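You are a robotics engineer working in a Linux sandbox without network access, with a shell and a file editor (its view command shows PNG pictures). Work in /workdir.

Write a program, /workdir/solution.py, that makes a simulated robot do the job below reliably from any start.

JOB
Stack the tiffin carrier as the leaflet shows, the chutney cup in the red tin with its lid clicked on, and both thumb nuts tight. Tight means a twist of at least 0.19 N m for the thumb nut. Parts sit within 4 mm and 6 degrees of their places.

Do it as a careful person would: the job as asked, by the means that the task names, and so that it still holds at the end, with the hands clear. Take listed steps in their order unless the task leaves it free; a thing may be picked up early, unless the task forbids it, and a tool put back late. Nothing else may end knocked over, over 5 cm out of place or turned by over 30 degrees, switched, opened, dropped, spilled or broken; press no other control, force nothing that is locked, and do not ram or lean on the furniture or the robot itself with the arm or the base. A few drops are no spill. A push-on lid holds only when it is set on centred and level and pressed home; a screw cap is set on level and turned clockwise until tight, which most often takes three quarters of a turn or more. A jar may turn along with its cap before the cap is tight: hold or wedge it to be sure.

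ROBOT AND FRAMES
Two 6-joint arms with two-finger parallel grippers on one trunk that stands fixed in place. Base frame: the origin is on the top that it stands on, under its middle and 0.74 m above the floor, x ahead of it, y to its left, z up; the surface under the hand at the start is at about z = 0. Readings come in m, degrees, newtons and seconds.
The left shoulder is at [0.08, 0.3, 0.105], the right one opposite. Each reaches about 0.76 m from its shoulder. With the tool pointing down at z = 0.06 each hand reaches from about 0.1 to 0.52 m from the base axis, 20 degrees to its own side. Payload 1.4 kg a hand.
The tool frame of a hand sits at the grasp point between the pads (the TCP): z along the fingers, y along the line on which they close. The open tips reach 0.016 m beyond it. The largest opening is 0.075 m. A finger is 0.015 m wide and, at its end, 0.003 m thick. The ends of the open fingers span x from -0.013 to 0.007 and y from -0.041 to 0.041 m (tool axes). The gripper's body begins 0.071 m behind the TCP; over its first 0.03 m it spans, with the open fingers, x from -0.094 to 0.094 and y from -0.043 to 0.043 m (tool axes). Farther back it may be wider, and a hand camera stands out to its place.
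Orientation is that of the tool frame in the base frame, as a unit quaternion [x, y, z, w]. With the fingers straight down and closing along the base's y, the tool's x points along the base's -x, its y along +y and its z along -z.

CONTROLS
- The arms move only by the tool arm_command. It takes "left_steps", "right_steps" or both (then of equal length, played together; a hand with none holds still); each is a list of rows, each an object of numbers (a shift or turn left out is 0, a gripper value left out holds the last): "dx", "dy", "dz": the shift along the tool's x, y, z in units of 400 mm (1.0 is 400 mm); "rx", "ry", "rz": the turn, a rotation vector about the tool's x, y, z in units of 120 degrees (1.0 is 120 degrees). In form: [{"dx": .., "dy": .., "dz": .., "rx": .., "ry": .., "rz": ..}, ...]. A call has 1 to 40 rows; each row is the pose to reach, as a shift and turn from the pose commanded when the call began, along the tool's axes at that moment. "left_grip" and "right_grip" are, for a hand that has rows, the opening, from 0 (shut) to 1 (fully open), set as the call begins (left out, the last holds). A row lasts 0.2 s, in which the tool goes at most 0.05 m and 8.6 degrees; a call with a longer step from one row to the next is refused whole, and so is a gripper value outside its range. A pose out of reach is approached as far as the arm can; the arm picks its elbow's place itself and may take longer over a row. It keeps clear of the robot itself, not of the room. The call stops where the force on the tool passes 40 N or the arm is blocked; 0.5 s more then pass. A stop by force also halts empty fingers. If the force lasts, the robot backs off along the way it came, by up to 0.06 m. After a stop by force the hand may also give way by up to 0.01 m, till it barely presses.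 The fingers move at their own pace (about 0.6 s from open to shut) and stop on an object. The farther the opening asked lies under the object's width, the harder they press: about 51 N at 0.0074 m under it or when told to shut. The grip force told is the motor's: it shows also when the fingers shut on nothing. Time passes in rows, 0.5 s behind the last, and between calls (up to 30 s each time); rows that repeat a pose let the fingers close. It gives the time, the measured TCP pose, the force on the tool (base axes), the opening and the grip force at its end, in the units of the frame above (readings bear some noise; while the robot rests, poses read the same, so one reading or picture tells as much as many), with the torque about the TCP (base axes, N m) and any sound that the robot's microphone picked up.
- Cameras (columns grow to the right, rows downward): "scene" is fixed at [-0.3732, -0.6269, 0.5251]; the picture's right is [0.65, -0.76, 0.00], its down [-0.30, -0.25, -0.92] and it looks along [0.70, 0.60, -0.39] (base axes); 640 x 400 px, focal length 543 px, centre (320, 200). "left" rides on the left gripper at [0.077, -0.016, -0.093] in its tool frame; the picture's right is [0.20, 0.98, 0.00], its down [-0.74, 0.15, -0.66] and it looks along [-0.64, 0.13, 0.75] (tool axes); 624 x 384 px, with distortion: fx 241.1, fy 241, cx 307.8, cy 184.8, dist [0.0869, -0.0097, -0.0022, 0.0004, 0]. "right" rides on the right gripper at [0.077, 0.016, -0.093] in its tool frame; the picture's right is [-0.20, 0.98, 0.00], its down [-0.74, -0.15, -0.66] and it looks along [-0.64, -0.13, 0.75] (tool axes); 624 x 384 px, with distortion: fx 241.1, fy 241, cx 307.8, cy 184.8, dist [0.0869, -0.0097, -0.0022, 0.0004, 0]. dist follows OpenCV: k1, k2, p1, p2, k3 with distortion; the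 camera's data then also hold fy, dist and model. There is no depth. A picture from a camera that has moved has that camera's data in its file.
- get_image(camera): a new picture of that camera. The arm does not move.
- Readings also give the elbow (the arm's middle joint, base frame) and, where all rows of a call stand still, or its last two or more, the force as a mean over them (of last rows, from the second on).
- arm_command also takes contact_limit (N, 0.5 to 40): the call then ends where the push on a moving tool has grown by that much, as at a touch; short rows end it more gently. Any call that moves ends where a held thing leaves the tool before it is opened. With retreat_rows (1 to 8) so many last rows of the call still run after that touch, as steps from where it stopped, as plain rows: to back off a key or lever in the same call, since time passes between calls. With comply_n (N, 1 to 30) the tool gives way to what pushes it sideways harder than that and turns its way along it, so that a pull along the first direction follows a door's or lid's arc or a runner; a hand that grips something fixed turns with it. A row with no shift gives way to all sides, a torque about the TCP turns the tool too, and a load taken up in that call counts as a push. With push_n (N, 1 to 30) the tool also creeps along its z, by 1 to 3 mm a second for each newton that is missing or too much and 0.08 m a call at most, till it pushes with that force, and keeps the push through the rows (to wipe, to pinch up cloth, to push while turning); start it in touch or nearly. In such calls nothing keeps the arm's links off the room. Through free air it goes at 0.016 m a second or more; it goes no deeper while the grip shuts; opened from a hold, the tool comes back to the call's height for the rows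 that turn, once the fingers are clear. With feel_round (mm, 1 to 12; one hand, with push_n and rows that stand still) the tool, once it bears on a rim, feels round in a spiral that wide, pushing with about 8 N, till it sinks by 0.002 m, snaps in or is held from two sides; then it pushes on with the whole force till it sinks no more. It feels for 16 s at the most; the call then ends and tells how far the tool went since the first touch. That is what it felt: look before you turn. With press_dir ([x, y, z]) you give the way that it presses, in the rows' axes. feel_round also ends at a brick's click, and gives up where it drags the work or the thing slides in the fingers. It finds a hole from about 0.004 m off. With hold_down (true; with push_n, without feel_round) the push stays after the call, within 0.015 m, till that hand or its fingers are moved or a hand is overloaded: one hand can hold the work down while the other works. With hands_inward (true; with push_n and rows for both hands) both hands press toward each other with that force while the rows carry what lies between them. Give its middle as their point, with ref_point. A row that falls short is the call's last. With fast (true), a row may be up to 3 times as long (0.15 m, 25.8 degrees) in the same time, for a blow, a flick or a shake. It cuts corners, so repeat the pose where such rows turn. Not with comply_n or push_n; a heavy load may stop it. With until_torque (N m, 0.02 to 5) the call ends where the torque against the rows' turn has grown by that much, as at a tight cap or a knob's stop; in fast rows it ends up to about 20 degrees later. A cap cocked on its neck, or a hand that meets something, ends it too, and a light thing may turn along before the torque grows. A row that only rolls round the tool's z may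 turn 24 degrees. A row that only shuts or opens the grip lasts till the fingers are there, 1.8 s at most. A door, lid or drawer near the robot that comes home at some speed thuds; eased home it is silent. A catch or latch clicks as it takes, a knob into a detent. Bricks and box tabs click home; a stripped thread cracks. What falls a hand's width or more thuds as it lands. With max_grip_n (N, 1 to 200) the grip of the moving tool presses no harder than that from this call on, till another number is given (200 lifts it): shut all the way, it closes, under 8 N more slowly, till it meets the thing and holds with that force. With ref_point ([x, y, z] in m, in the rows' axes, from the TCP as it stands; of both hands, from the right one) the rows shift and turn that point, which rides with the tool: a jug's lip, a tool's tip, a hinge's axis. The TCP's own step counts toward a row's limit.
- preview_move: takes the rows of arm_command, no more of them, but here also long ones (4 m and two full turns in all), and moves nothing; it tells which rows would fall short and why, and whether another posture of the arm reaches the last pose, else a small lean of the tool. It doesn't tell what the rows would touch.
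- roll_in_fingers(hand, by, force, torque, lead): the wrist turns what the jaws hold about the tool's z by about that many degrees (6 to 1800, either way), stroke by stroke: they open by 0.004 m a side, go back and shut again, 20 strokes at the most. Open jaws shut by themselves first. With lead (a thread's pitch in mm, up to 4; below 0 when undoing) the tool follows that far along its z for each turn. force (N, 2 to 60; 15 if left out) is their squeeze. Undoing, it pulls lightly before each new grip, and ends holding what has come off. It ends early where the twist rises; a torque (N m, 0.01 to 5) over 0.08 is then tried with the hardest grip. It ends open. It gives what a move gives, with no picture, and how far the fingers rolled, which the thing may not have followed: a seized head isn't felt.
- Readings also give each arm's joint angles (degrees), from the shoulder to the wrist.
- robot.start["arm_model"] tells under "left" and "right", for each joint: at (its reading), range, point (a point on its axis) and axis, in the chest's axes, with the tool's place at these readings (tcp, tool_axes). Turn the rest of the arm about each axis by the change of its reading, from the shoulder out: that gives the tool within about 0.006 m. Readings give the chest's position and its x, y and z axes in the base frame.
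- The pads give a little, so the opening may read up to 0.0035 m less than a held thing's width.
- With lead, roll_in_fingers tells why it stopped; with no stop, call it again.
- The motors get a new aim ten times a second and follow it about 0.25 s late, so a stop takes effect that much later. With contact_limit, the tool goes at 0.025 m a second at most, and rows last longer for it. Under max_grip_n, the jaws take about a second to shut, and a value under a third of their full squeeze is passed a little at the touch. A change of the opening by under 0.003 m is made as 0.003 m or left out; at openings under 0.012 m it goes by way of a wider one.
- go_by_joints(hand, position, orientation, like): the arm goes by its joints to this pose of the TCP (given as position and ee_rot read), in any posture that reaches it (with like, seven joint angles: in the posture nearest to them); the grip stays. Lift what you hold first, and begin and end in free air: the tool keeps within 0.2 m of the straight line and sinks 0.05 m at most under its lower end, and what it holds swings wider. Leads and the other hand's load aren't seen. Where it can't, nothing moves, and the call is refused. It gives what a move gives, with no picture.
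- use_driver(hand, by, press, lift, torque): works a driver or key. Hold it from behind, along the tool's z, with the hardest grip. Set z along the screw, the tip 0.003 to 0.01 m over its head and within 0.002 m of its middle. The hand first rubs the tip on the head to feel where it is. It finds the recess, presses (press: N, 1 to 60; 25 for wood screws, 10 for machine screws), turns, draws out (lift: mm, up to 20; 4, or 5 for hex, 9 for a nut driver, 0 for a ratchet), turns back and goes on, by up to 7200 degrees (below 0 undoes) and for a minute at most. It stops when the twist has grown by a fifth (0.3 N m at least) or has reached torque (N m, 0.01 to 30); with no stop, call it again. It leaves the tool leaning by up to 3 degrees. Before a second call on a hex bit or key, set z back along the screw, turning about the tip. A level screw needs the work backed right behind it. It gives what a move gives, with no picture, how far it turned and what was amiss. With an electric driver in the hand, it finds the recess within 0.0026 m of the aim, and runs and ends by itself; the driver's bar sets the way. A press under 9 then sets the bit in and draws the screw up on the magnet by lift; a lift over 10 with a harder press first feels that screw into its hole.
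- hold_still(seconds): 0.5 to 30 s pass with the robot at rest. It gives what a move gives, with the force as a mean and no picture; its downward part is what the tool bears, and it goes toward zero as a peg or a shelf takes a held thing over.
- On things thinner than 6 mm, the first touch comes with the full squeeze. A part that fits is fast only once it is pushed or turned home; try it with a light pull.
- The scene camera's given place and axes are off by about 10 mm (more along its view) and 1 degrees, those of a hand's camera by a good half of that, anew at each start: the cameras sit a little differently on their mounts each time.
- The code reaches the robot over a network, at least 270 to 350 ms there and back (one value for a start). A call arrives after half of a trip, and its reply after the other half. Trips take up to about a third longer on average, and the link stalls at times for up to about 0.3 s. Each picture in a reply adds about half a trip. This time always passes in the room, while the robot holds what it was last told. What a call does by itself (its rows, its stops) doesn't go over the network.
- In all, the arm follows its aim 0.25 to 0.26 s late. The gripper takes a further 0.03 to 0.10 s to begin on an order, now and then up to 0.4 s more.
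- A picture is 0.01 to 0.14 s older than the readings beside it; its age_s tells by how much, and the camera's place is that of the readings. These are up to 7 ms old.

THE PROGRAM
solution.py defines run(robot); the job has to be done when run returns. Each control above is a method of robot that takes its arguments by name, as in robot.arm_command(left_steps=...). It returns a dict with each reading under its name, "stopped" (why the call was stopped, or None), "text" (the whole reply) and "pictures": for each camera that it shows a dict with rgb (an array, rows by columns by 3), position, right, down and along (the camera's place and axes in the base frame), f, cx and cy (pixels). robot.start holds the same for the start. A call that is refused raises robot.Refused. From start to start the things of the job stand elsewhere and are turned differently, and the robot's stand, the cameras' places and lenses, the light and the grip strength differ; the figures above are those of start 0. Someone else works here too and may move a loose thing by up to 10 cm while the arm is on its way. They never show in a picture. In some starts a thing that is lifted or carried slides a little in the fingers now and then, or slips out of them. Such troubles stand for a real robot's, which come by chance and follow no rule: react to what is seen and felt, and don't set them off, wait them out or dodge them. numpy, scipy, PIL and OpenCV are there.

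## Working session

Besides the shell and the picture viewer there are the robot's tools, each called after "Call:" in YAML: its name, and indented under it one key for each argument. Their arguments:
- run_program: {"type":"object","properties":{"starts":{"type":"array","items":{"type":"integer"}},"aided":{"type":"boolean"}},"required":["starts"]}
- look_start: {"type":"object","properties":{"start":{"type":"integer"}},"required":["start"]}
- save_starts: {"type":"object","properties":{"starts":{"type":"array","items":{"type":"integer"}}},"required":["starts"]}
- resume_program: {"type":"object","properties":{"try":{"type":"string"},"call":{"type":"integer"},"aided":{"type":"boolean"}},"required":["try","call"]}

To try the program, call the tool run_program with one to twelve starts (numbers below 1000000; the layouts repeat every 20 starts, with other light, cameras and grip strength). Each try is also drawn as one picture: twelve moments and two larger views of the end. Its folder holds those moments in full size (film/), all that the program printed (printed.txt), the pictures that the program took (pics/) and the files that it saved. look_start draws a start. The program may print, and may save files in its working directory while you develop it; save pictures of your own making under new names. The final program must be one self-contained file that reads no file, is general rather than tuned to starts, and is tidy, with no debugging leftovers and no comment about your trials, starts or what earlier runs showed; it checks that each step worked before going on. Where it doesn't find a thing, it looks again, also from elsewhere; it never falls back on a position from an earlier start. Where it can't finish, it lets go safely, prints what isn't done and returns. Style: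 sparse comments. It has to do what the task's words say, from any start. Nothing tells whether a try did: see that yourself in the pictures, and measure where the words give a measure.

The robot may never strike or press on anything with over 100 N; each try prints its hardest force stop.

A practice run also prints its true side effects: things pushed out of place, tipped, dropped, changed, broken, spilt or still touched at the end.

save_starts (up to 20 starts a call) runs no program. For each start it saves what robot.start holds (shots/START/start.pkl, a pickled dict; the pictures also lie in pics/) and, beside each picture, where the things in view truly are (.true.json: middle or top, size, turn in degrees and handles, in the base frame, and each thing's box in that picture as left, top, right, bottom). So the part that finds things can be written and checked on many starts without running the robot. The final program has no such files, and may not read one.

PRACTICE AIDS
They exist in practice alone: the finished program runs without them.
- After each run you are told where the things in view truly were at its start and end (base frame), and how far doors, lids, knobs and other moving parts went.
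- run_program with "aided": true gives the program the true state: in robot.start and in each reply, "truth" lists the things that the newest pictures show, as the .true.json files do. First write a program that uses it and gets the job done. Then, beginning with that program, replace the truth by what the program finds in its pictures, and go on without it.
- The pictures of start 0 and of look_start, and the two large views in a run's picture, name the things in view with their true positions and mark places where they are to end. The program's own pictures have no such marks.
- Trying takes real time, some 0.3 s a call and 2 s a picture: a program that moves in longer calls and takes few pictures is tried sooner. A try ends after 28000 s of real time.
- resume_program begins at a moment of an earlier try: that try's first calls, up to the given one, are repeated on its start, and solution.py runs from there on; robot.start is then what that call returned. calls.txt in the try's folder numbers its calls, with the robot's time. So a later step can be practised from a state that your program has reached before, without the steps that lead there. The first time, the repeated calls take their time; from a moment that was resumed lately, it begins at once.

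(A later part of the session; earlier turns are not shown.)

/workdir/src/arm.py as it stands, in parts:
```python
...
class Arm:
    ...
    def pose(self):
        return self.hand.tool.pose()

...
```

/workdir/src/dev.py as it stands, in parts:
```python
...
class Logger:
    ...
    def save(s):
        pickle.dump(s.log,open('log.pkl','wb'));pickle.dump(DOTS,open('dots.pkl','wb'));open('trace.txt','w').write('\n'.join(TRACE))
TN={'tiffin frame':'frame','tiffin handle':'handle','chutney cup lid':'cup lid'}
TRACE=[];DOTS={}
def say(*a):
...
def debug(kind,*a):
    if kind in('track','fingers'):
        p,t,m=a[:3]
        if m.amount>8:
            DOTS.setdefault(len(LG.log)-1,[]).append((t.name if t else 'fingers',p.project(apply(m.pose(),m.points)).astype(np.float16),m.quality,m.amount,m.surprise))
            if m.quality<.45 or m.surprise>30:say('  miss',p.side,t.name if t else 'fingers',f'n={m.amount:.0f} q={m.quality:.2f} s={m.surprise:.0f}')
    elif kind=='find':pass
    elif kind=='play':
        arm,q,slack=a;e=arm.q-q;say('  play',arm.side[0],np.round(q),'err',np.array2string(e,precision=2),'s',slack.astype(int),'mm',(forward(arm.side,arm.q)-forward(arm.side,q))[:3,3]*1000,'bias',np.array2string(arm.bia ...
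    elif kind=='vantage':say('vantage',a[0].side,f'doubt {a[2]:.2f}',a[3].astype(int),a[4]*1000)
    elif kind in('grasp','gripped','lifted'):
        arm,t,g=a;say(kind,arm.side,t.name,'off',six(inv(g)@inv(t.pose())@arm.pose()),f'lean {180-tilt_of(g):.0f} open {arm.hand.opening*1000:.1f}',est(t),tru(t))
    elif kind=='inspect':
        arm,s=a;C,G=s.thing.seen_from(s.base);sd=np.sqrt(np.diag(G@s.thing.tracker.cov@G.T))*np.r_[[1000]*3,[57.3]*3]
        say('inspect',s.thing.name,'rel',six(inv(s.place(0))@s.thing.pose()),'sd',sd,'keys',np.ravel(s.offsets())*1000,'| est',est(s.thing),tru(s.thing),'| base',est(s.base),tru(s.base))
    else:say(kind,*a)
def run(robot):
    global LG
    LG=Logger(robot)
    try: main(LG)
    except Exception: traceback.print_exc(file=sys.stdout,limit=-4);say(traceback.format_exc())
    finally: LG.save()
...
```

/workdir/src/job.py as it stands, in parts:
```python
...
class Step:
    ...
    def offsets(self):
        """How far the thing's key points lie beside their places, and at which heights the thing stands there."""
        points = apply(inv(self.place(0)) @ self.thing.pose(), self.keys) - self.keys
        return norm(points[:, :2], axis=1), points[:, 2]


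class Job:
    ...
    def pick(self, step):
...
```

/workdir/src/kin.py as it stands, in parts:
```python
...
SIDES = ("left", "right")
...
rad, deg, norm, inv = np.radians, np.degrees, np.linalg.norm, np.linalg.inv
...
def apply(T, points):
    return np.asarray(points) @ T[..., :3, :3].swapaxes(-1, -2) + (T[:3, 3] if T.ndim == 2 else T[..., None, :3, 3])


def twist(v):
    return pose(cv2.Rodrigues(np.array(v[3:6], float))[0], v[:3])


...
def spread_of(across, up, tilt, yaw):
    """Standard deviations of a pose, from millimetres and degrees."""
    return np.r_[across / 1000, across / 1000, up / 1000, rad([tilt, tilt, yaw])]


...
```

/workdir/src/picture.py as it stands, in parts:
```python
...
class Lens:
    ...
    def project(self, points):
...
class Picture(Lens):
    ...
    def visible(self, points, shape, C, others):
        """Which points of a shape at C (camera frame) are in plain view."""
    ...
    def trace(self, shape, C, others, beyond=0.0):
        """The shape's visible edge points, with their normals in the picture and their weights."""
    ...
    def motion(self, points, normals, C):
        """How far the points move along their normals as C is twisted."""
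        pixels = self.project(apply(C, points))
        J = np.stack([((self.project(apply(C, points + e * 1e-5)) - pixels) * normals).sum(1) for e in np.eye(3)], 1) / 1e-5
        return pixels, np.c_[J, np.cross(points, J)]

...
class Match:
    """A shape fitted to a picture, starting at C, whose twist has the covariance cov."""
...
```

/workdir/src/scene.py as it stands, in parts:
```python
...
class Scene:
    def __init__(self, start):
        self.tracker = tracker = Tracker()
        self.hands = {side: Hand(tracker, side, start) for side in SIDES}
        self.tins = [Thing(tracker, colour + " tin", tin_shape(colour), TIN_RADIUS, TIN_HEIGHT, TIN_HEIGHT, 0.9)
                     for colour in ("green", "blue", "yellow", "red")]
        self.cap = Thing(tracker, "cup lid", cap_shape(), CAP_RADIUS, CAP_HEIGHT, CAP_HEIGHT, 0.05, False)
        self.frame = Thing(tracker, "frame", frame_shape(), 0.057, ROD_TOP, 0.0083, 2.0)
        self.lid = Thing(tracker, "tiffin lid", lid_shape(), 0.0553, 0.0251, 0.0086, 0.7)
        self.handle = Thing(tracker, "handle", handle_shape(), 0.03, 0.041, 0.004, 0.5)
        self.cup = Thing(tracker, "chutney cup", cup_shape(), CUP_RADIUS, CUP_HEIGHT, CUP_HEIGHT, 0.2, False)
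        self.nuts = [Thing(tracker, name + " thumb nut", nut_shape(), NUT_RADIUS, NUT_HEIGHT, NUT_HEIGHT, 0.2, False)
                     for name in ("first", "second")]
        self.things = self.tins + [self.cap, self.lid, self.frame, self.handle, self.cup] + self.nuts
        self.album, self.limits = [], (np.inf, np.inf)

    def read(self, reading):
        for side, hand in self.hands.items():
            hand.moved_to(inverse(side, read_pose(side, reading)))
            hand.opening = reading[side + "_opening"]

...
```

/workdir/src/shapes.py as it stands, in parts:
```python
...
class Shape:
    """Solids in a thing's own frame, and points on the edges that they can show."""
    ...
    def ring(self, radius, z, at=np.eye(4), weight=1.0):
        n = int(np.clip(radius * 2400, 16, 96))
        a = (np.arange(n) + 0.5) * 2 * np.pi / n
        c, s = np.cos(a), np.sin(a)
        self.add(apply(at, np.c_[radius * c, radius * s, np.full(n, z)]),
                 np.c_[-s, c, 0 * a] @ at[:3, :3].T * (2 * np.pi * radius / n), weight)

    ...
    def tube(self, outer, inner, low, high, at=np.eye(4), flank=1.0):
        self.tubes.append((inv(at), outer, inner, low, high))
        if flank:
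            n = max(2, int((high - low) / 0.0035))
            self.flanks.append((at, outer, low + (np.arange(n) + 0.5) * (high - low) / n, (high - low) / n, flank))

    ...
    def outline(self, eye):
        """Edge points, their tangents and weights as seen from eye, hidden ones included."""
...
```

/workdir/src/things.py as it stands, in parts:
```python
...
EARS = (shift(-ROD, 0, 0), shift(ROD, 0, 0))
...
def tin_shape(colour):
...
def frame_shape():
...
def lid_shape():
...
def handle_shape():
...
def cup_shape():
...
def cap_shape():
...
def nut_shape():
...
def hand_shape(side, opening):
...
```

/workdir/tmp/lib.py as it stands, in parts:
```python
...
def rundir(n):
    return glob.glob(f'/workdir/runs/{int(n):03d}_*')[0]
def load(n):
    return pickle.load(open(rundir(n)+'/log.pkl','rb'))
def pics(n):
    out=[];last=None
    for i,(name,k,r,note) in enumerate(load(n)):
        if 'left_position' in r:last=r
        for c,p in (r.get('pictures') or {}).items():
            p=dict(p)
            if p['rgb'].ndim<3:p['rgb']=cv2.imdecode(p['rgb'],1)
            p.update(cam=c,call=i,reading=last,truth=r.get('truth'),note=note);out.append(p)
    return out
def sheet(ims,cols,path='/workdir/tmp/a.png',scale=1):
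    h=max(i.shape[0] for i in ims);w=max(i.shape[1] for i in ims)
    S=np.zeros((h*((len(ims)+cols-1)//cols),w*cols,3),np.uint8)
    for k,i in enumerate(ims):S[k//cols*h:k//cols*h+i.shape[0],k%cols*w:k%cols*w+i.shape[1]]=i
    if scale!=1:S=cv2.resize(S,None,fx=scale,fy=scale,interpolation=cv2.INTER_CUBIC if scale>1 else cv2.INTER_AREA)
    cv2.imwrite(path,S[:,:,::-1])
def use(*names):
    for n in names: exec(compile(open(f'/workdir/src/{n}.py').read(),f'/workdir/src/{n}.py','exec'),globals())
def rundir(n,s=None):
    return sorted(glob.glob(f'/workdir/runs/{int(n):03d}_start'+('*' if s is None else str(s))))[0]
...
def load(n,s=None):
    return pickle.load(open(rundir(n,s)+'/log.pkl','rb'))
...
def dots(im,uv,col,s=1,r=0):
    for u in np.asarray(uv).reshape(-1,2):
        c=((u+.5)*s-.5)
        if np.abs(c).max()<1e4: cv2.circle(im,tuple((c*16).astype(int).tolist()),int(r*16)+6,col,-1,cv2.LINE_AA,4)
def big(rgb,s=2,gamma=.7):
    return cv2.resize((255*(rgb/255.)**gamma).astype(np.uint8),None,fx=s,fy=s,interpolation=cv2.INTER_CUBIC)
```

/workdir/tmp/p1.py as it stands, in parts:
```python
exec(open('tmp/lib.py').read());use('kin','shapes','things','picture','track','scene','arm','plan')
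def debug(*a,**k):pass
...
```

```bash
cd /workdir; ls runs/011_start5; cut -c1-230 runs/011_start5/trace.txt | head -70
```

```text
calls.txt
dots.pkl
film
film.png
log.pkl
pics
printed.txt
solution.py
trace.txt
   1    2.9   play l [ 0. -5. 95. 82.  0.  0.] err [ 0.16  0.21 -0.53  0.63 -0.21  0.18] s [ 1 -1  1  1 -1  1] mm [-0.7  1.4  1.5] bias [0. 0. 0. 0. 0. 0.]
   2    6.0   play r [ 0. -5. 95. 82.  0.  0.] err [-0.25 -0.42  0.02  0.25  0.07 -0.37] s [-1 -1  1  1  1 -1] mm [-1.7 -1.5  1.5] bias [0. 0. 0. 0. 0. 0.]
   3    8.3   play l [  0. -15.  85.  82.   0.   0.] err [-0.1  -0.11  0.   -0.13  0.45  0.02] s [-1 -1 -1 -1  1 -1] mm [ 0.2 -1.7  0.6] bias [0. 0. 0. 0. 0. 0.]
   5   13.1   play r [ -0. -15.  85.  82.  -0.  -0.] err [ 0.06 -0.52  0.65 -0.25 -0.64 -0.25] s [ 1 -1 -1 -1 -1  1] mm [-1.5  1.9 -0.9] bias [0. 0. 0. 0. 0. 0.]
   7   18.1   play l [-25. -15.  85.  82.   0.   0.] err [ 0.23  0.77 -0.15  0.62  0.1   0.25] s [-1  1  1  1 -1 -1] mm [ 0.2  0.8 -2.9] bias [0. 0. 0. 0. 0. 0.]
   9   22.5   play r [ 25. -15.  85.  82.  -0.  -0.] err [-0.32  0.34  0.4   0.07  0.16  0.05] s [ 1  1 -1  1  1  1] mm [ 0.7 -1.6 -3.3] bias [0. 0. 0. 0. 0. 0.]
  12   32.4   play l [  30.  -20.   87.   82.   30. -100.] err [-0.12 -0.1  -0.11 -0.59 -0.12 -0.07] s [ 1 -1  1 -1  1 -1] mm [1.2 0.4 1.9] bias [0. 0. 0. 0. 0. 0.]
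  15   42.6   play r [-30. -20.  87.  82. -30. 100.] err [-0.3  -0.4  -0.16  0.23 -0.06 -0.2 ] s [-1 -1  1  0 -1  1] mm [-2.1 -0.   2. ] bias [0. 0. 0. 0. 0. 0.]
  17   47.5   play l [   0.  -15.   85.   82.   35. -100.] err [-0.11  0.58  0.08  0.63 -0.24  0.43] s [-1  1 -1  1  1  0] mm [ 0.3 -0.1 -4.4] bias [0. 0. 0. 0. 0. 0.]
  19   51.7   play r [ -0. -15.  85.  82. -35. 100.] err [-0.03  0.54  0.35 -0.24  0.09 -0.06] s [ 1  1 -1 -1 -1  0] mm [ 2.9 -0.3 -3.9] bias [0. 0. 0. 0. 0. 0.]
  22   64.4   play l [-15. -10.  85.  82. -35. 100.] err [ 0.26  0.55  0.08 -0.32  0.87  0.15] s [-1  1  0 -1 -1  1] mm [ 3.  -1.3 -4.2] bias [0. 0. 0. 0. 0. 0.]
  25   77.0   play r [  15.  -10.   85.   82.   35. -100.] err [-0.22  0.32  0.22 -0.62 -0.47 -0.28] s [ 1  1  0  0  1 -1] mm [ 2.9  0.7 -2.6] bias [0. 0. 0. 0. 0. 0.]
  27   84.2   play r [ -0. -15.  85.  82.  -0.  -0.] err [-0.26 -0.32 -0.21  0.3  -0.35 -0.18] s [-1 -1 -1  1 -1  1] mm [-1.8 -0.2  1.9] bias [0. 0. 0. 0. 0. 0.]
  28   87.4   play l [-42.  -5.  85.  80. -35. 100.] err [ 0.12  0.52  0.39 -0.21  0.55  0.06] s [-1  1  0 -1 -1 -1] mm [ 1.2 -1.7 -5.5] bias [0. 0. 0. 0. 0. 0.]
  31   96.5   play r [  42.   -5.   85.   80.   35. -100.] err [ 0.13  0.2   0.3  -0.24 -0.09  0.28] s [ 1  1  1 -1  1 -1] mm [ 0.3  1.4 -2.5] bias [0. 0. 0. 0. 0. 0.]
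  34  116.7   play r [-21.  -6. 118.  39.  13.  23.] err [-0.06 -0.11 -0.08 -0.04 -0.33 -0.21] s [-1 -1  1 -1 -1  1] mm [0.6 0.3 1. ] bias [0. 0. 0. 0. 0. 0.]
  36  121.3   play r [-21.  -5. 122.  34.  13.  23.] err [ 0.04 -0.1   0.13 -0.22 -0.39  0.01] s [ 1  1  1 -1 -1  1] mm [ 0.8  1.1 -0. ] bias [0. 0. 0. 0. 0. 0.]
  38  124.4   play r [-21.  -3. 127.  26.  13.  23.] err [-0.37  0.23 -0.19  0.01 -0.03 -0.42] s [-1  1  1 -1  1 -1] mm [-0.4 -2.4 -0.2] bias [-0.03  0.08 -0.11  0.18  0.32 -0.01]
  38  124.4 grasp right green tin off [-1.1 -1.9  0.8  0.2  0.1 -0.1] lean 30 open 24.6 [ 395.6 -397.2    3.4  -84.6    0.3] [395, -395, 4, 52, -84, 0]
  39  125.7 gripped right green tin off [-1.5  0.4  1.2  0.5 -0.2 -0.2] lean 30 open 3.1 [ 393.8 -398.8    3.4  -84.6    0.3] [395, -399, 4, 52, -87, 0]
  40  127.9   play r [-21.  -6. 117.  39.  13.  23.] err [0.13 0.34 0.32 0.19 0.03 0.13] s [ 0 -1 -1  1  0  0] mm [-1.8  1.5 -3.9] bias [-0.03  0.08 -0.11  0.18  0.32 -0.01]
  41  127.9 lifted right green tin off [ 0.5  0.4  0.4  0.  -0.1 -0.9] lean 30 open 3.1 [ 393.9 -399.    53.8  -85.7    1.1] [392, -398, 53, 103, -87, 1]
  41  127.9 vantage left doubt 0.47 [1 1 1 1] [ 44.8 195.7 -99.7]
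  42  137.4   play l [-19. -22. 161. -44.  64.  53.] err [-0.16 -0.4  -0.2  -0.06 -0.03 -0.07] s [ 1 -1  1 -1  1 -1] mm [-0.3 -0.7  3.5] bias [0. 0. 0. 0. 0. 0.]
  44  145.5   play r [46.  3. 69. 77. 10. 17.] err [ 0.03 -0.04  0.41  0.26  0.53 -0.23] s [ 1  1 -1 -1  1 -1] mm [-0.3 -2.5 -2.2] bias [-0.03  0.08 -0.11  0.18  0.32 -0.01]
  46  145.5 inspect green tin rel [ -0.8  -3.5 222.1  -1.3  -0.6   0. ] sd [0.6 0.8 0.7 0.3 0.3 0.8] keys [  3.    2.9 221.4 222.8] | est [286.7 -28.6 221.9 -11.6   1.5] [284, -27, 216, 272, -13, 3] | base [287.3 -25.7  -0.2 -11.7
  46  145.5 Traceback (most recent call last):
  File "solution.py", line 1485, in run
    try: main(LG)
         ~~~~^^^^
  File "solution.py", line 1489, in main
    Job(robot).run()
    ~~~~~~~~~~~~~~^^
  File "solution.py", line 1433, in run
    self.put(step)
    ~~~~~~~~^^^^^^
  File "solution.py", line 1422, in put
    self.insert(arm, step)
    ~~~~~~~~~~~^^^^^^^^^^^
  File "solution.py", line 1392, in insert
    arm.slide(step.tool(step.mouth + 0.012), 0.04, 0)
    ~~~~~~~~~^^^^^^^^^^^^^^^^^^^^^^^^^^^^^^^^^^^^^^^^
  File "solution.py", line 1123, in slide
    self.play(np.r_[path, [path[-1]] * rest], opening)
              ~~~~~^^^^^^^^^^^^^^^^^^^^^^^^^
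    res = self.concatenate(tuple(objs), axis=axis)
ValueError: all the input arrays must have same number of dimensions, but the array at index 0 has 2 dimension(s) and the array at index 1 has 1 dimension(s)
```

View /workdir/runs/011_start5/film.png

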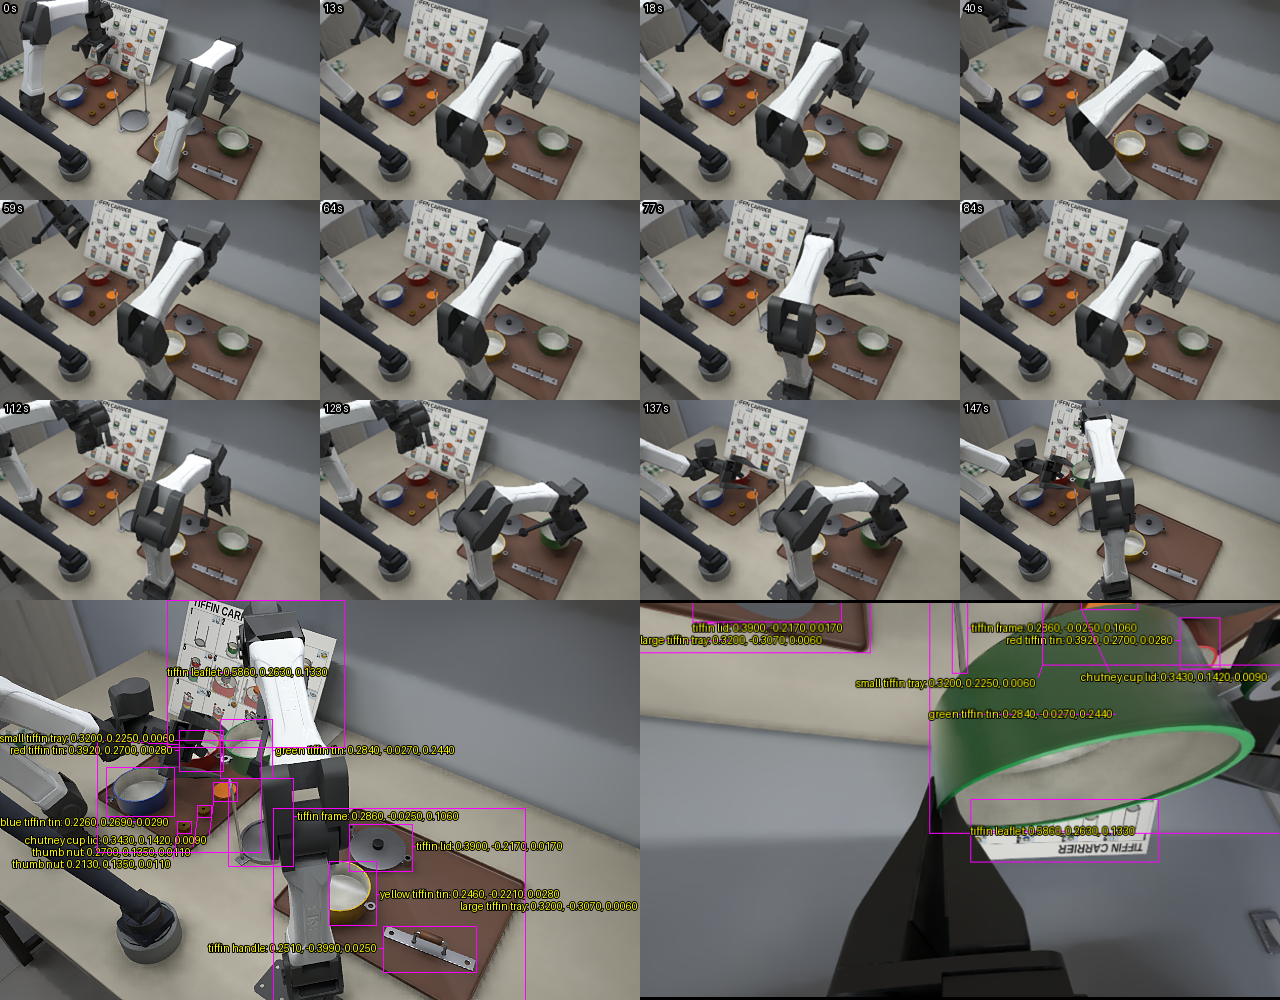

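```bash
cd /workdir; export OMP_NUM_THREADS=1; cat > tmp/v.py <<'E'
# v.py run start calls [scale] [cols] [nodots]
exec(open('tmp/lib.py').read())
n,s=int(sys.argv[1]),int(sys.argv[2]);calls=list(eval(sys.argv[3]+','));sc=float(sys.argv[4]) if len(sys.argv)>4 else 1.5;cols=int(sys.argv[5]) if len(sys.argv)>5 else 2
L=load(n,s);D=pickle.load(open(rundir(n,s)+'/dots.pkl','rb'));ims=[]
for c in calls:
    for cam,p in (L[c][2].get('pictures') or {}).items():
        im=big(cv2.imdecode(p['rgb'],1),sc,.75)
        if len(sys.argv)<7:
          for k,(name,uv,q,a,su) in enumerate(D.get(c,[])):
            ok=q>=.45 and su<30
            dots(im,uv.astype(float),(255,0,255) if ok else (255,60,0),sc,0.2)
            cv2.putText(im,f'{name[:9]} q{q:.2f} n{a:.0f} s{su:.0f}',(4,im.shape[0]-6-13*k),0,.42,(255,255,0),1,cv2.LINE_AA)
        cv2.putText(im,f'{c} {cam}',(4,14),0,.5,(0,255,255),1,cv2.LINE_AA);ims.append(im)
sheet(ims,cols)
E
python tmp/v.py 11 5 37,41,45,46; grep -v "play" runs/011_start3/trace.txt | cut -c1-260 | head -12
```

```text
  16   42.2   miss right green tin n=78 q=0.30 s=1
  37  119.2 grasp right green tin off [ 0.5  0.6 -0.6 -0.1  0.  -0.1] lean 30 open 24.5 [ 445.1 -481.3    3.5  -84.6    0.3] [445, -482, 4, 52, -84, 0]
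  38  120.4 gripped right green tin off [ 0.2 -0.  -0.2 -0.  -0.1  0. ] lean 30 open 2.2 [ 444.5 -480.9    3.5  -84.6    0.3] [443, -483, 3, 55, -87, 1]
  40  122.7 lifted right green tin off [ 1.7 -0.2 -1.  -1.5 -0.  -0.9] lean 30 open 2.2 [ 440.9 -478.2   51.3  -86.2    0.7] [439, -480, 50, 100, -87, 1]
  40  122.7 vantage left doubt 0.32 [1 1 0 0] [  2.  226.3 -50.8]
  45  138.2   miss left green tin n=44 q=0.31 s=1
  45  138.2 inspect green tin rel [ -1.   -2.  219.6  -0.6  -0.1  -0.4] sd [0.8 1.  0.7 0.3 0.4 0.7] keys [  1.6   2.4 219.5 219.8] | est [356.1 -91.1 219.8 -85.7   0.9] [354, -88, 216, 270, -87, 2] | base [357.1 -90.6   0.2 -85.3   0.5] [356, -91, 0, 213, -85
  45  138.2 Traceback (most recent call last):
  File "solution.py", line 1485, in run
    try: main(LG)
         ~~~~^^^^
  File "solution.py", line 1489, in main
```

View /workdir/tmp/a.png

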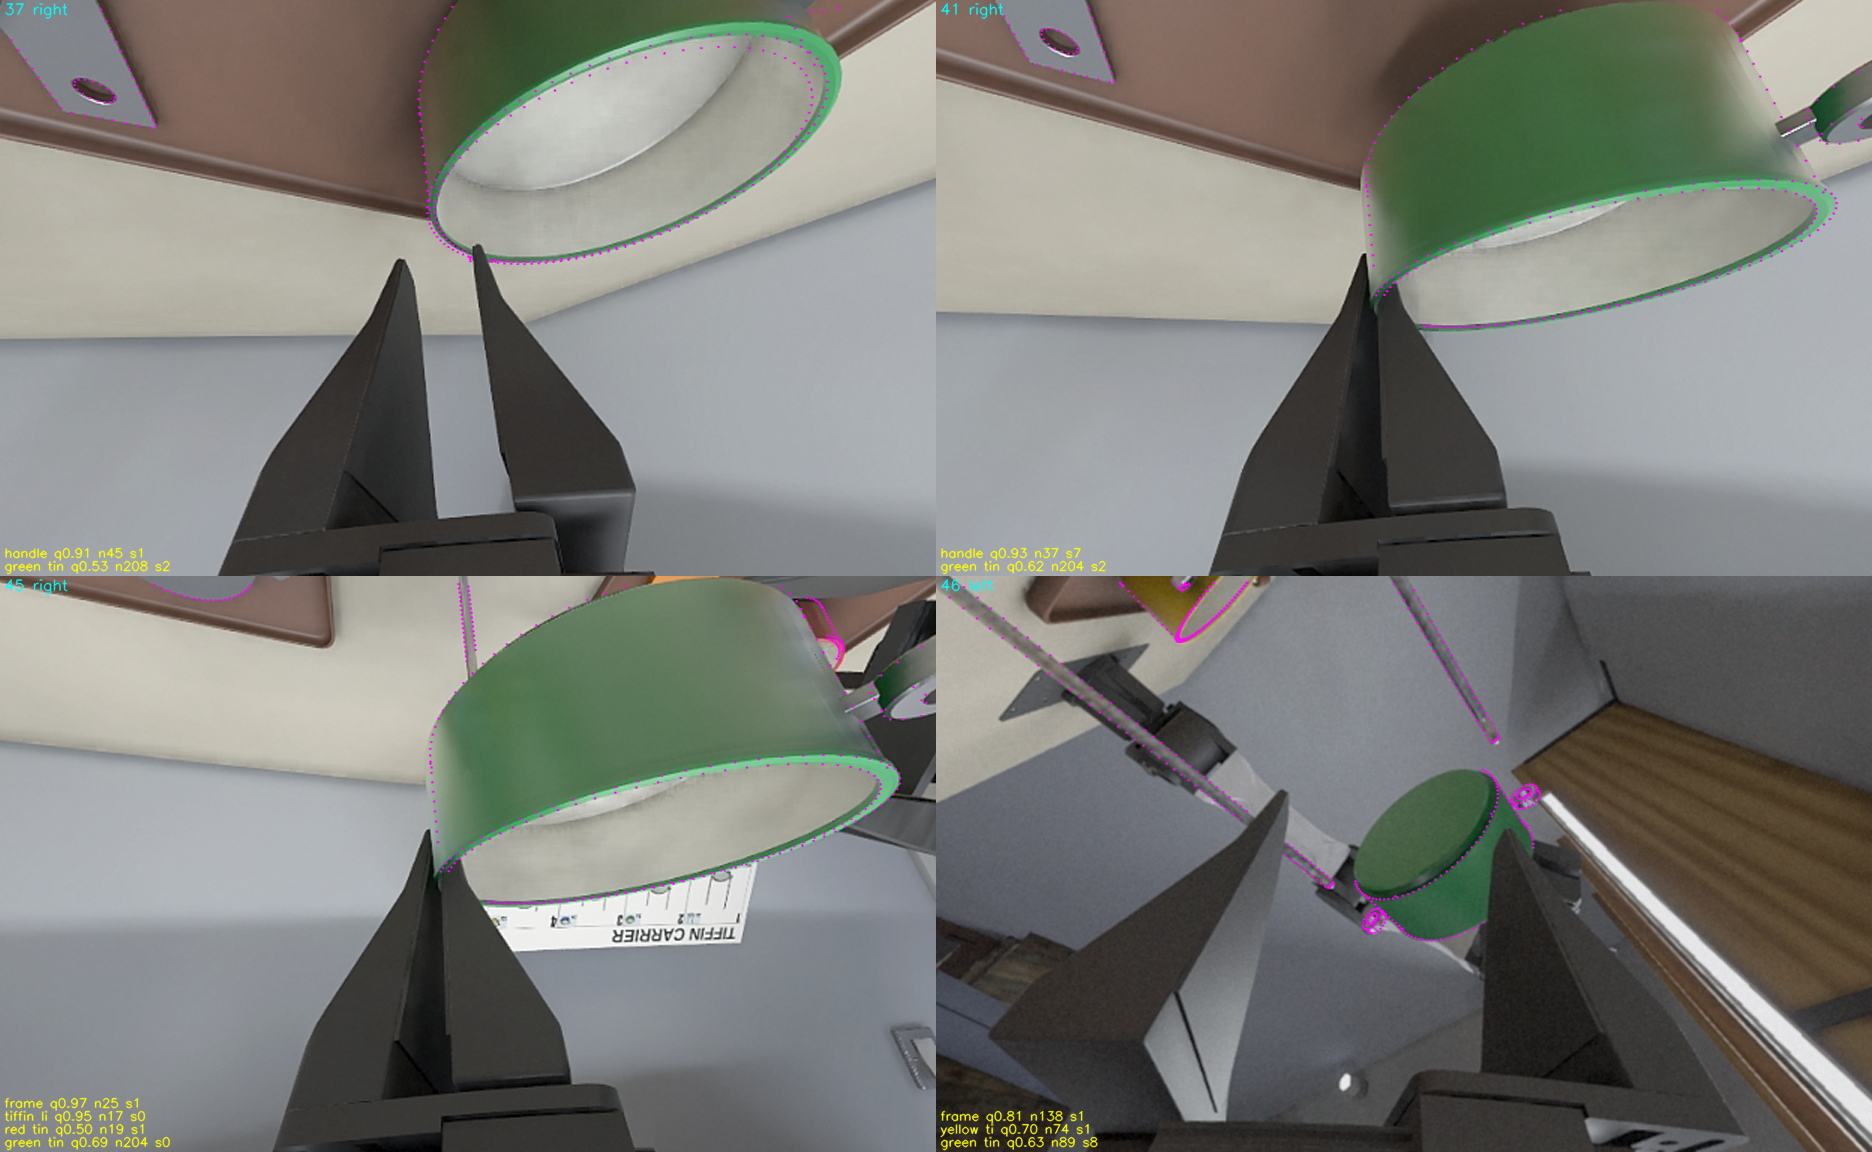

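```bash
cd /workdir; export OMP_NUM_THREADS=1; cat > tmp/t.py <<'E'
exec(open('tmp/lib.py').read())
def crop(n,s,c,box,sc=4):
    p=list(load(n,s)[c][2]['pictures'].values())[0];im=cv2.imdecode(p['rgb'],1)
    return big(im[box[1]:box[3],box[0]:box[2]],sc,.7)
L=load(11,3);print([(i,list(r['pictures'])) for i,(n,k,r,_) in enumerate(L) if r.get('pictures') and i>30])
sheet([crop(11,5,45,(394,0,624,140)),crop(11,5,46,(240,110,470,250)),crop(11,5,35,(250,0,480,140)),crop(11,3,45,(200,60,430,200))],2)
E
python tmp/t.py
```

```text
[(32, ['right']), (34, ['right']), (36, ['right']), (40, ['right']), (42, ['left']), (44, ['right']), (45, ['left'])]
```

View /workdir/tmp/a.png

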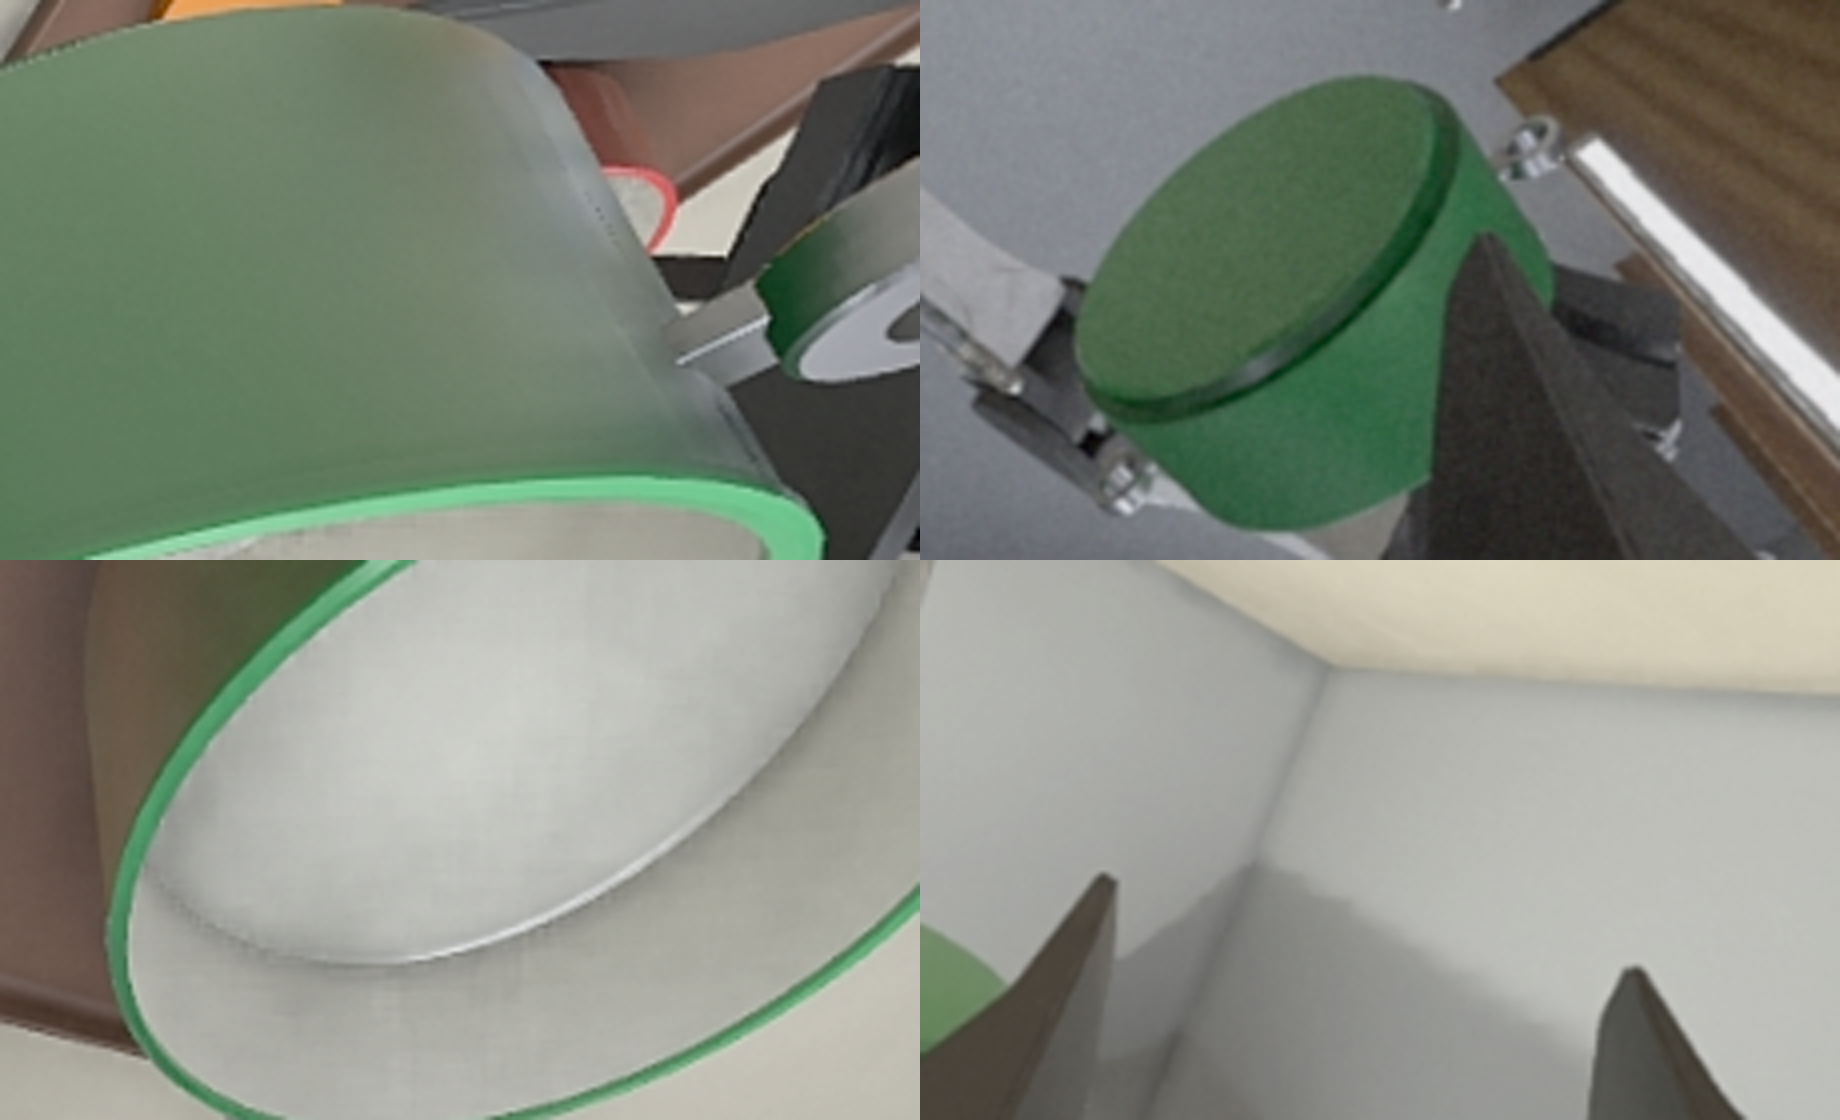

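```bash
cd /workdir; export OMP_NUM_THREADS=1; python - <<'E'
s=open('src/dev.py').read()
s=s.replace("m.quality,m.amount,m.surprise))","m.quality,m.amount,m.surprise))\n            FITS.append(dict(call=len(LG.log)-1,side=p.side,name=t.name if t else 'fingers',start=m.start,cov=inv(m.prior),C=m.pose(),q=m.quality,n=m.amount,camera=p.camera,openings={k:h.opening for k,h in JOB.scene.hands.items()},others=[(next((x.name for x in JOB.scene.things if x.shape is sh),None) or next(k for k in SIDES if p.shapes[k] is sh),D) for sh,D in m.others]))")
s=s.replace("TRACE=[];DOTS={}","TRACE=[];DOTS={};FITS=[]")
s=s.replace("pickle.dump(DOTS,open('dots.pkl','wb'));","pickle.dump(DOTS,open('dots.pkl','wb'));pickle.dump(FITS,open('fits.pkl','wb'));")
s=s.replace("    Job(robot).run()","    global JOB\n    JOB=Job(robot);JOB.run()")
open('src/dev.py','w').write(s)
E
cat > tmp/replay.py <<'E'
# replay.py run start : reruns current src on logged replies (same control flow only); output in tmp/rep
exec(open('tmp/lib.py').read());use('kin','shapes','things','picture','track','scene','arm','plan','job','dev')
import os
class Rep:
    Refused=KeyError
    def __init__(s,L):s.L=L;s.i=0;s.start=L[0][2]
    def __getattr__(s,n):
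        def f(**k):
            s.i+=1;name,_,r,_=s.L[s.i];assert name==n,(name,n,s.i);r=dict(r)
            if r.get('pictures'):r['pictures']={c:dict(p,rgb=cv2.imdecode(p['rgb'],1)) for c,p in r['pictures'].items()}
            return r
        return f
L=load(sys.argv[1],sys.argv[2]);os.makedirs('tmp/rep',exist_ok=True);os.chdir('tmp/rep')
if len(sys.argv)>3:
    import cProfile;cProfile.run('run(Rep(L))','prof');import pstats;pstats.Stats('prof').sort_stats('cumtime').print_stats(32)
else:run(Rep(L))
E
python tmp/replay.py 11 5 p | tail -42 | cut -c1-150; cp tmp/rep/fits.pkl runs/011_start5/; python tmp/replay.py 11 3 >/dev/null;  cp tmp/rep/fits.pkl runs/011_start3/
```

```text
Mon Dec 28 03:15:44 2026    prof

         53026 function calls (52791 primitive calls) in 0.158 seconds

   Ordered by: cumulative time
   List reduced from 560 to 32 due to restriction <32>

   ncalls  tottime  percall  cumtime  percall filename:lineno(function)
        1    0.000    0.000    0.158    0.158 {built-in method builtins.exec}
        1    0.000    0.000    0.158    0.158 <string>:1(<module>)
        1    0.000    0.000    0.158    0.158 /workdir/src/dev.py:50(run)
        1    0.000    0.000    0.150    0.150 /workdir/src/dev.py:56(main)
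        1    0.000    0.000    0.137    0.137 /workdir/src/job.py:203(run)
        1    0.000    0.000    0.137    0.137 /workdir/src/job.py:52(survey)
        1    0.000    0.000    0.116    0.116 /workdir/src/job.py:44(look)
        1    0.000    0.000    0.116    0.116 /workdir/src/arm.py:208(look)
        1    0.000    0.000    0.103    0.103 /workdir/src/scene.py:128(see)
        1    0.000    0.000    0.054    0.054 /workdir/src/scene.py:117(fit_fingers)
        1    0.000    0.000    0.045    0.045 /workdir/src/picture.py:157(__init__)
        1    0.002    0.002    0.044    0.044 /workdir/src/picture.py:97(__init__)
        1    0.011    0.011    0.039    0.039 /workdir/src/picture.py:175(search)
        1    0.007    0.007    0.029    0.029 /workdir/src/picture.py:21(__init__)
      582    0.026    0.000    0.026    0.000 {method 'reduce' of 'numpy.ufunc' objects}
        3    0.003    0.001    0.019    0.006 /workdir/src/picture.py:48(support)
        3    0.000    0.000    0.016    0.005 /workdir/src/arm.py:163(play)
       41    0.000    0.000    0.016    0.000 {method 'sum' of 'numpy.ndarray' objects}
        3    0.002    0.001    0.015    0.005 /workdir/src/picture.py:36(near)
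        1    0.000    0.000    0.013    0.013 /workdir/src/job.py:39(__init__)
        1    0.000    0.000    0.013    0.013 /workdir/src/scene.py:64(__init__)
        4    0.000    0.000    0.013    0.003 /workdir/src/dev.py:9(call)
        3    0.000    0.000    0.012    0.004 /workdir/src/arm.py:141(send)
      101    0.002    0.000    0.010    0.000 /workdir/src/kin.py:111(links)
        1    0.000    0.000    0.010    0.010 /workdir/src/arm.py:174(travel)
        7    0.000    0.000    0.009    0.001 {method 'min' of 'numpy.ndarray' objects}
        1    0.000    0.000    0.009    0.009 /workdir/src/track.py:22(seen_from)
      3/2    0.000    0.000    0.009    0.004 /workdir/src/track.py:15(jacobian)
       43    0.006    0.000    0.008    0.000 /workdir/src/picture.py:81(project)
       14    0.000    0.000    0.008    0.001 /workdir/src/track.py:62(correct)
```

```bash
cd /workdir; export OMP_NUM_THREADS=1; cat > tmp/fit.py <<'E'
exec(open('tmp/lib.py').read());use('kin','shapes','things','picture','track','scene')
SH={'frame':frame_shape(),'tiffin lid':lid_shape(),'handle':handle_shape(),'chutney cup':cup_shape(),'cup lid':cap_shape(),'first thumb nut':nut_shape(),'second thumb nut':nut_shape()}
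for c in('green','blue','yellow','red'):SH[c+' tin']=tin_shape(c)
def fits(runs,pick):
    out=[]
    for n,s in runs:
        L=load(n,s);P={}
        for f in pickle.load(open(rundir(n,s)+'/fits.pkl','rb')):
            if f['name']=='fingers' or not L[f['call']][2].get('pictures') or f['side'] not in L[f['call']][2]['pictures'] or f['call']<33 or not pick(f):continue
            if f['call'] not in P:
                p=dict(L[f['call']][2]['pictures'][f['side']]);p['rgb']=cv2.imdecode(p['rgb'],1);P[f['call']]=Picture(p),p['rgb']
            f=dict(f,run=(n,s),pic=P[f['call']][0],rgb=P[f['call']][1]);f['oth']=[(hand_shape(k,f['openings'][k]) if k in SIDES else SH[k],D) for k,D in f['others']];out.append(f)
    return out
def fit_dims(F,make,p,free,its=6,wide=spread_of(1.5,1.5,1.2,1.5),prior=.0007):
    p0=dict(p)
    for it in range(its):
        sh=make(**p);var=[make(**dict(p,**{k:p[k]+1e-7})) for k in free];H=np.eye(len(free))/prior**2;g=np.array([p0[k]-p[k] for k in free])/prior**2;Q=[]
        for f in F:
            if it in(0,2):
                m=max((Match(f['pic'],sh,f['C'],np.diag(wide**2),f['oth']) for _ in range(3)),key=lambda m:m.quality);f['C']=m.pose()
            pic,C=f['pic'],f['C'];eye=inv(C)[:3,3];pts,tan,w=sh.outline(eye);vis=pic.visible(pts,sh,C,f['oth'])
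            P,N,W=pic.trace(sh,C,f['oth'])
            if len(P)<8:continue
            px,J=pic.motion(P,N,C);off,tr=pic.edges.offsets(px,N,1.5 if it<3 else 1.)
            Jp=np.stack([((pic.project(apply(C,v.outline(eye)[0][vis]))-px)*N).sum(1)/1e-7 for v in var],1)
            w=tr*W/(1+tr@W/60)*4;A=(J*w[:,None]).T@J+np.diag(wide**-2)*.1;B=(J*w[:,None]).T@Jp;a=(J*w[:,None]).T@off
            H+=(Jp*w[:,None]).T@Jp-B.T@np.linalg.solve(A,B);g+=(Jp*w[:,None]).T@off-B.T@np.linalg.solve(A,a);f['_']=A,B,a;f['q']=tr@W/W.sum();Q.append(f['q']);f['px']=px;f['tr']=tr
        d=np.linalg.solve(H,g)
        for k,x in zip(free,d):p[k]+=x
        for f in F:
            if '_' in f:A,B,a=f['_'];f['C']=f['C']@twist(np.linalg.solve(A,a-B@d))
    print('q',np.round(np.percentile(Q,[10,50,90]),2),len(Q),{k:f'{p[k]*1000:.2f}±{s*1000:.2f}' for k,s in zip(free,np.sqrt(np.diag(inv(H))))})
    return p
def show(F,cols=3,size=(620,420),path='/workdir/tmp/a.png'):
    ims=[]
    for f in F:
        px=f['px'];lo=np.maximum(px.min(0)-12,0).astype(int);hi=np.minimum(px.max(0)+12,f['pic'].size).astype(int);s=min(size[0]/(hi-lo)[0],size[1]/(hi-lo)[1],8)
        im=big(f['rgb'][lo[1]:hi[1],lo[0]:hi[0]],s,.7);dots(im,px[f['tr']>.4]-lo,(255,0,255),s,.4);dots(im,px[f['tr']<=.4]-lo,(255,255,0),s,.4)
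        cv2.putText(im,f"{f['run']} {f['call']} q{f['q']:.2f}",(3,12),0,.45,(0,255,255),1);ims.append(im)
    sheet(ims,cols,path)
E
cat > tmp/t.py <<'E'
exec(open('tmp/fit.py').read())
def make(ri,ro,rw,H,c,rb,fl,rf,eo,ei,e0,e1,bead=.042):
    s=Shape();s.tube(rw,ri,c,bead);s.tube(ro,ri,bead,H);s.tube(rb,0,0,fl,flank=0);s.ring(ri,H);s.ring(ro,H);s.ring(rw,c,weight=.5);s.ring(rb,0,weight=.5);s.ring(rf,fl+.0005,weight=.3)
    for e in EARS:
        s.tube(eo,ei,e0,e1,e)
        for r in(eo,ei):s.ring(r,e1,e);s.ring(r,e0,e)
    return s
F=fits([(11,5),(11,3)],lambda f:f['name'].endswith('tin') and norm(f['C'][:3,3])<.3 and f['n']>40)
p=dict(ri=.0527,ro=.0551,rw=.0543,H=.048,c=.0045,rb=.0515,fl=.004,rf=.052,eo=.0084,ei=.0045,e0=.0355,e1=.0405)
p=fit_dims(F,make,p,[k for k in p if k!='H'],10,prior=.002)
show(sorted(F,key=lambda f:norm(f['C'][:3,3]))[:12])
E
python tmp/t.py
```

```text
q [0.63 0.69 0.72] 13 {'ri': '52.63±0.04', 'ro': '54.91±0.04', 'rw': '54.53±0.05', 'c': '5.49±0.11', 'rb': '51.88±0.12', 'fl': '3.62±0.13', 'rf': '53.08±0.13', 'eo': '8.36±0.04', 'ei': '4.55±0.05', 'e0': '35.48±0.10', 'e1': '41.16±0.08'}
```

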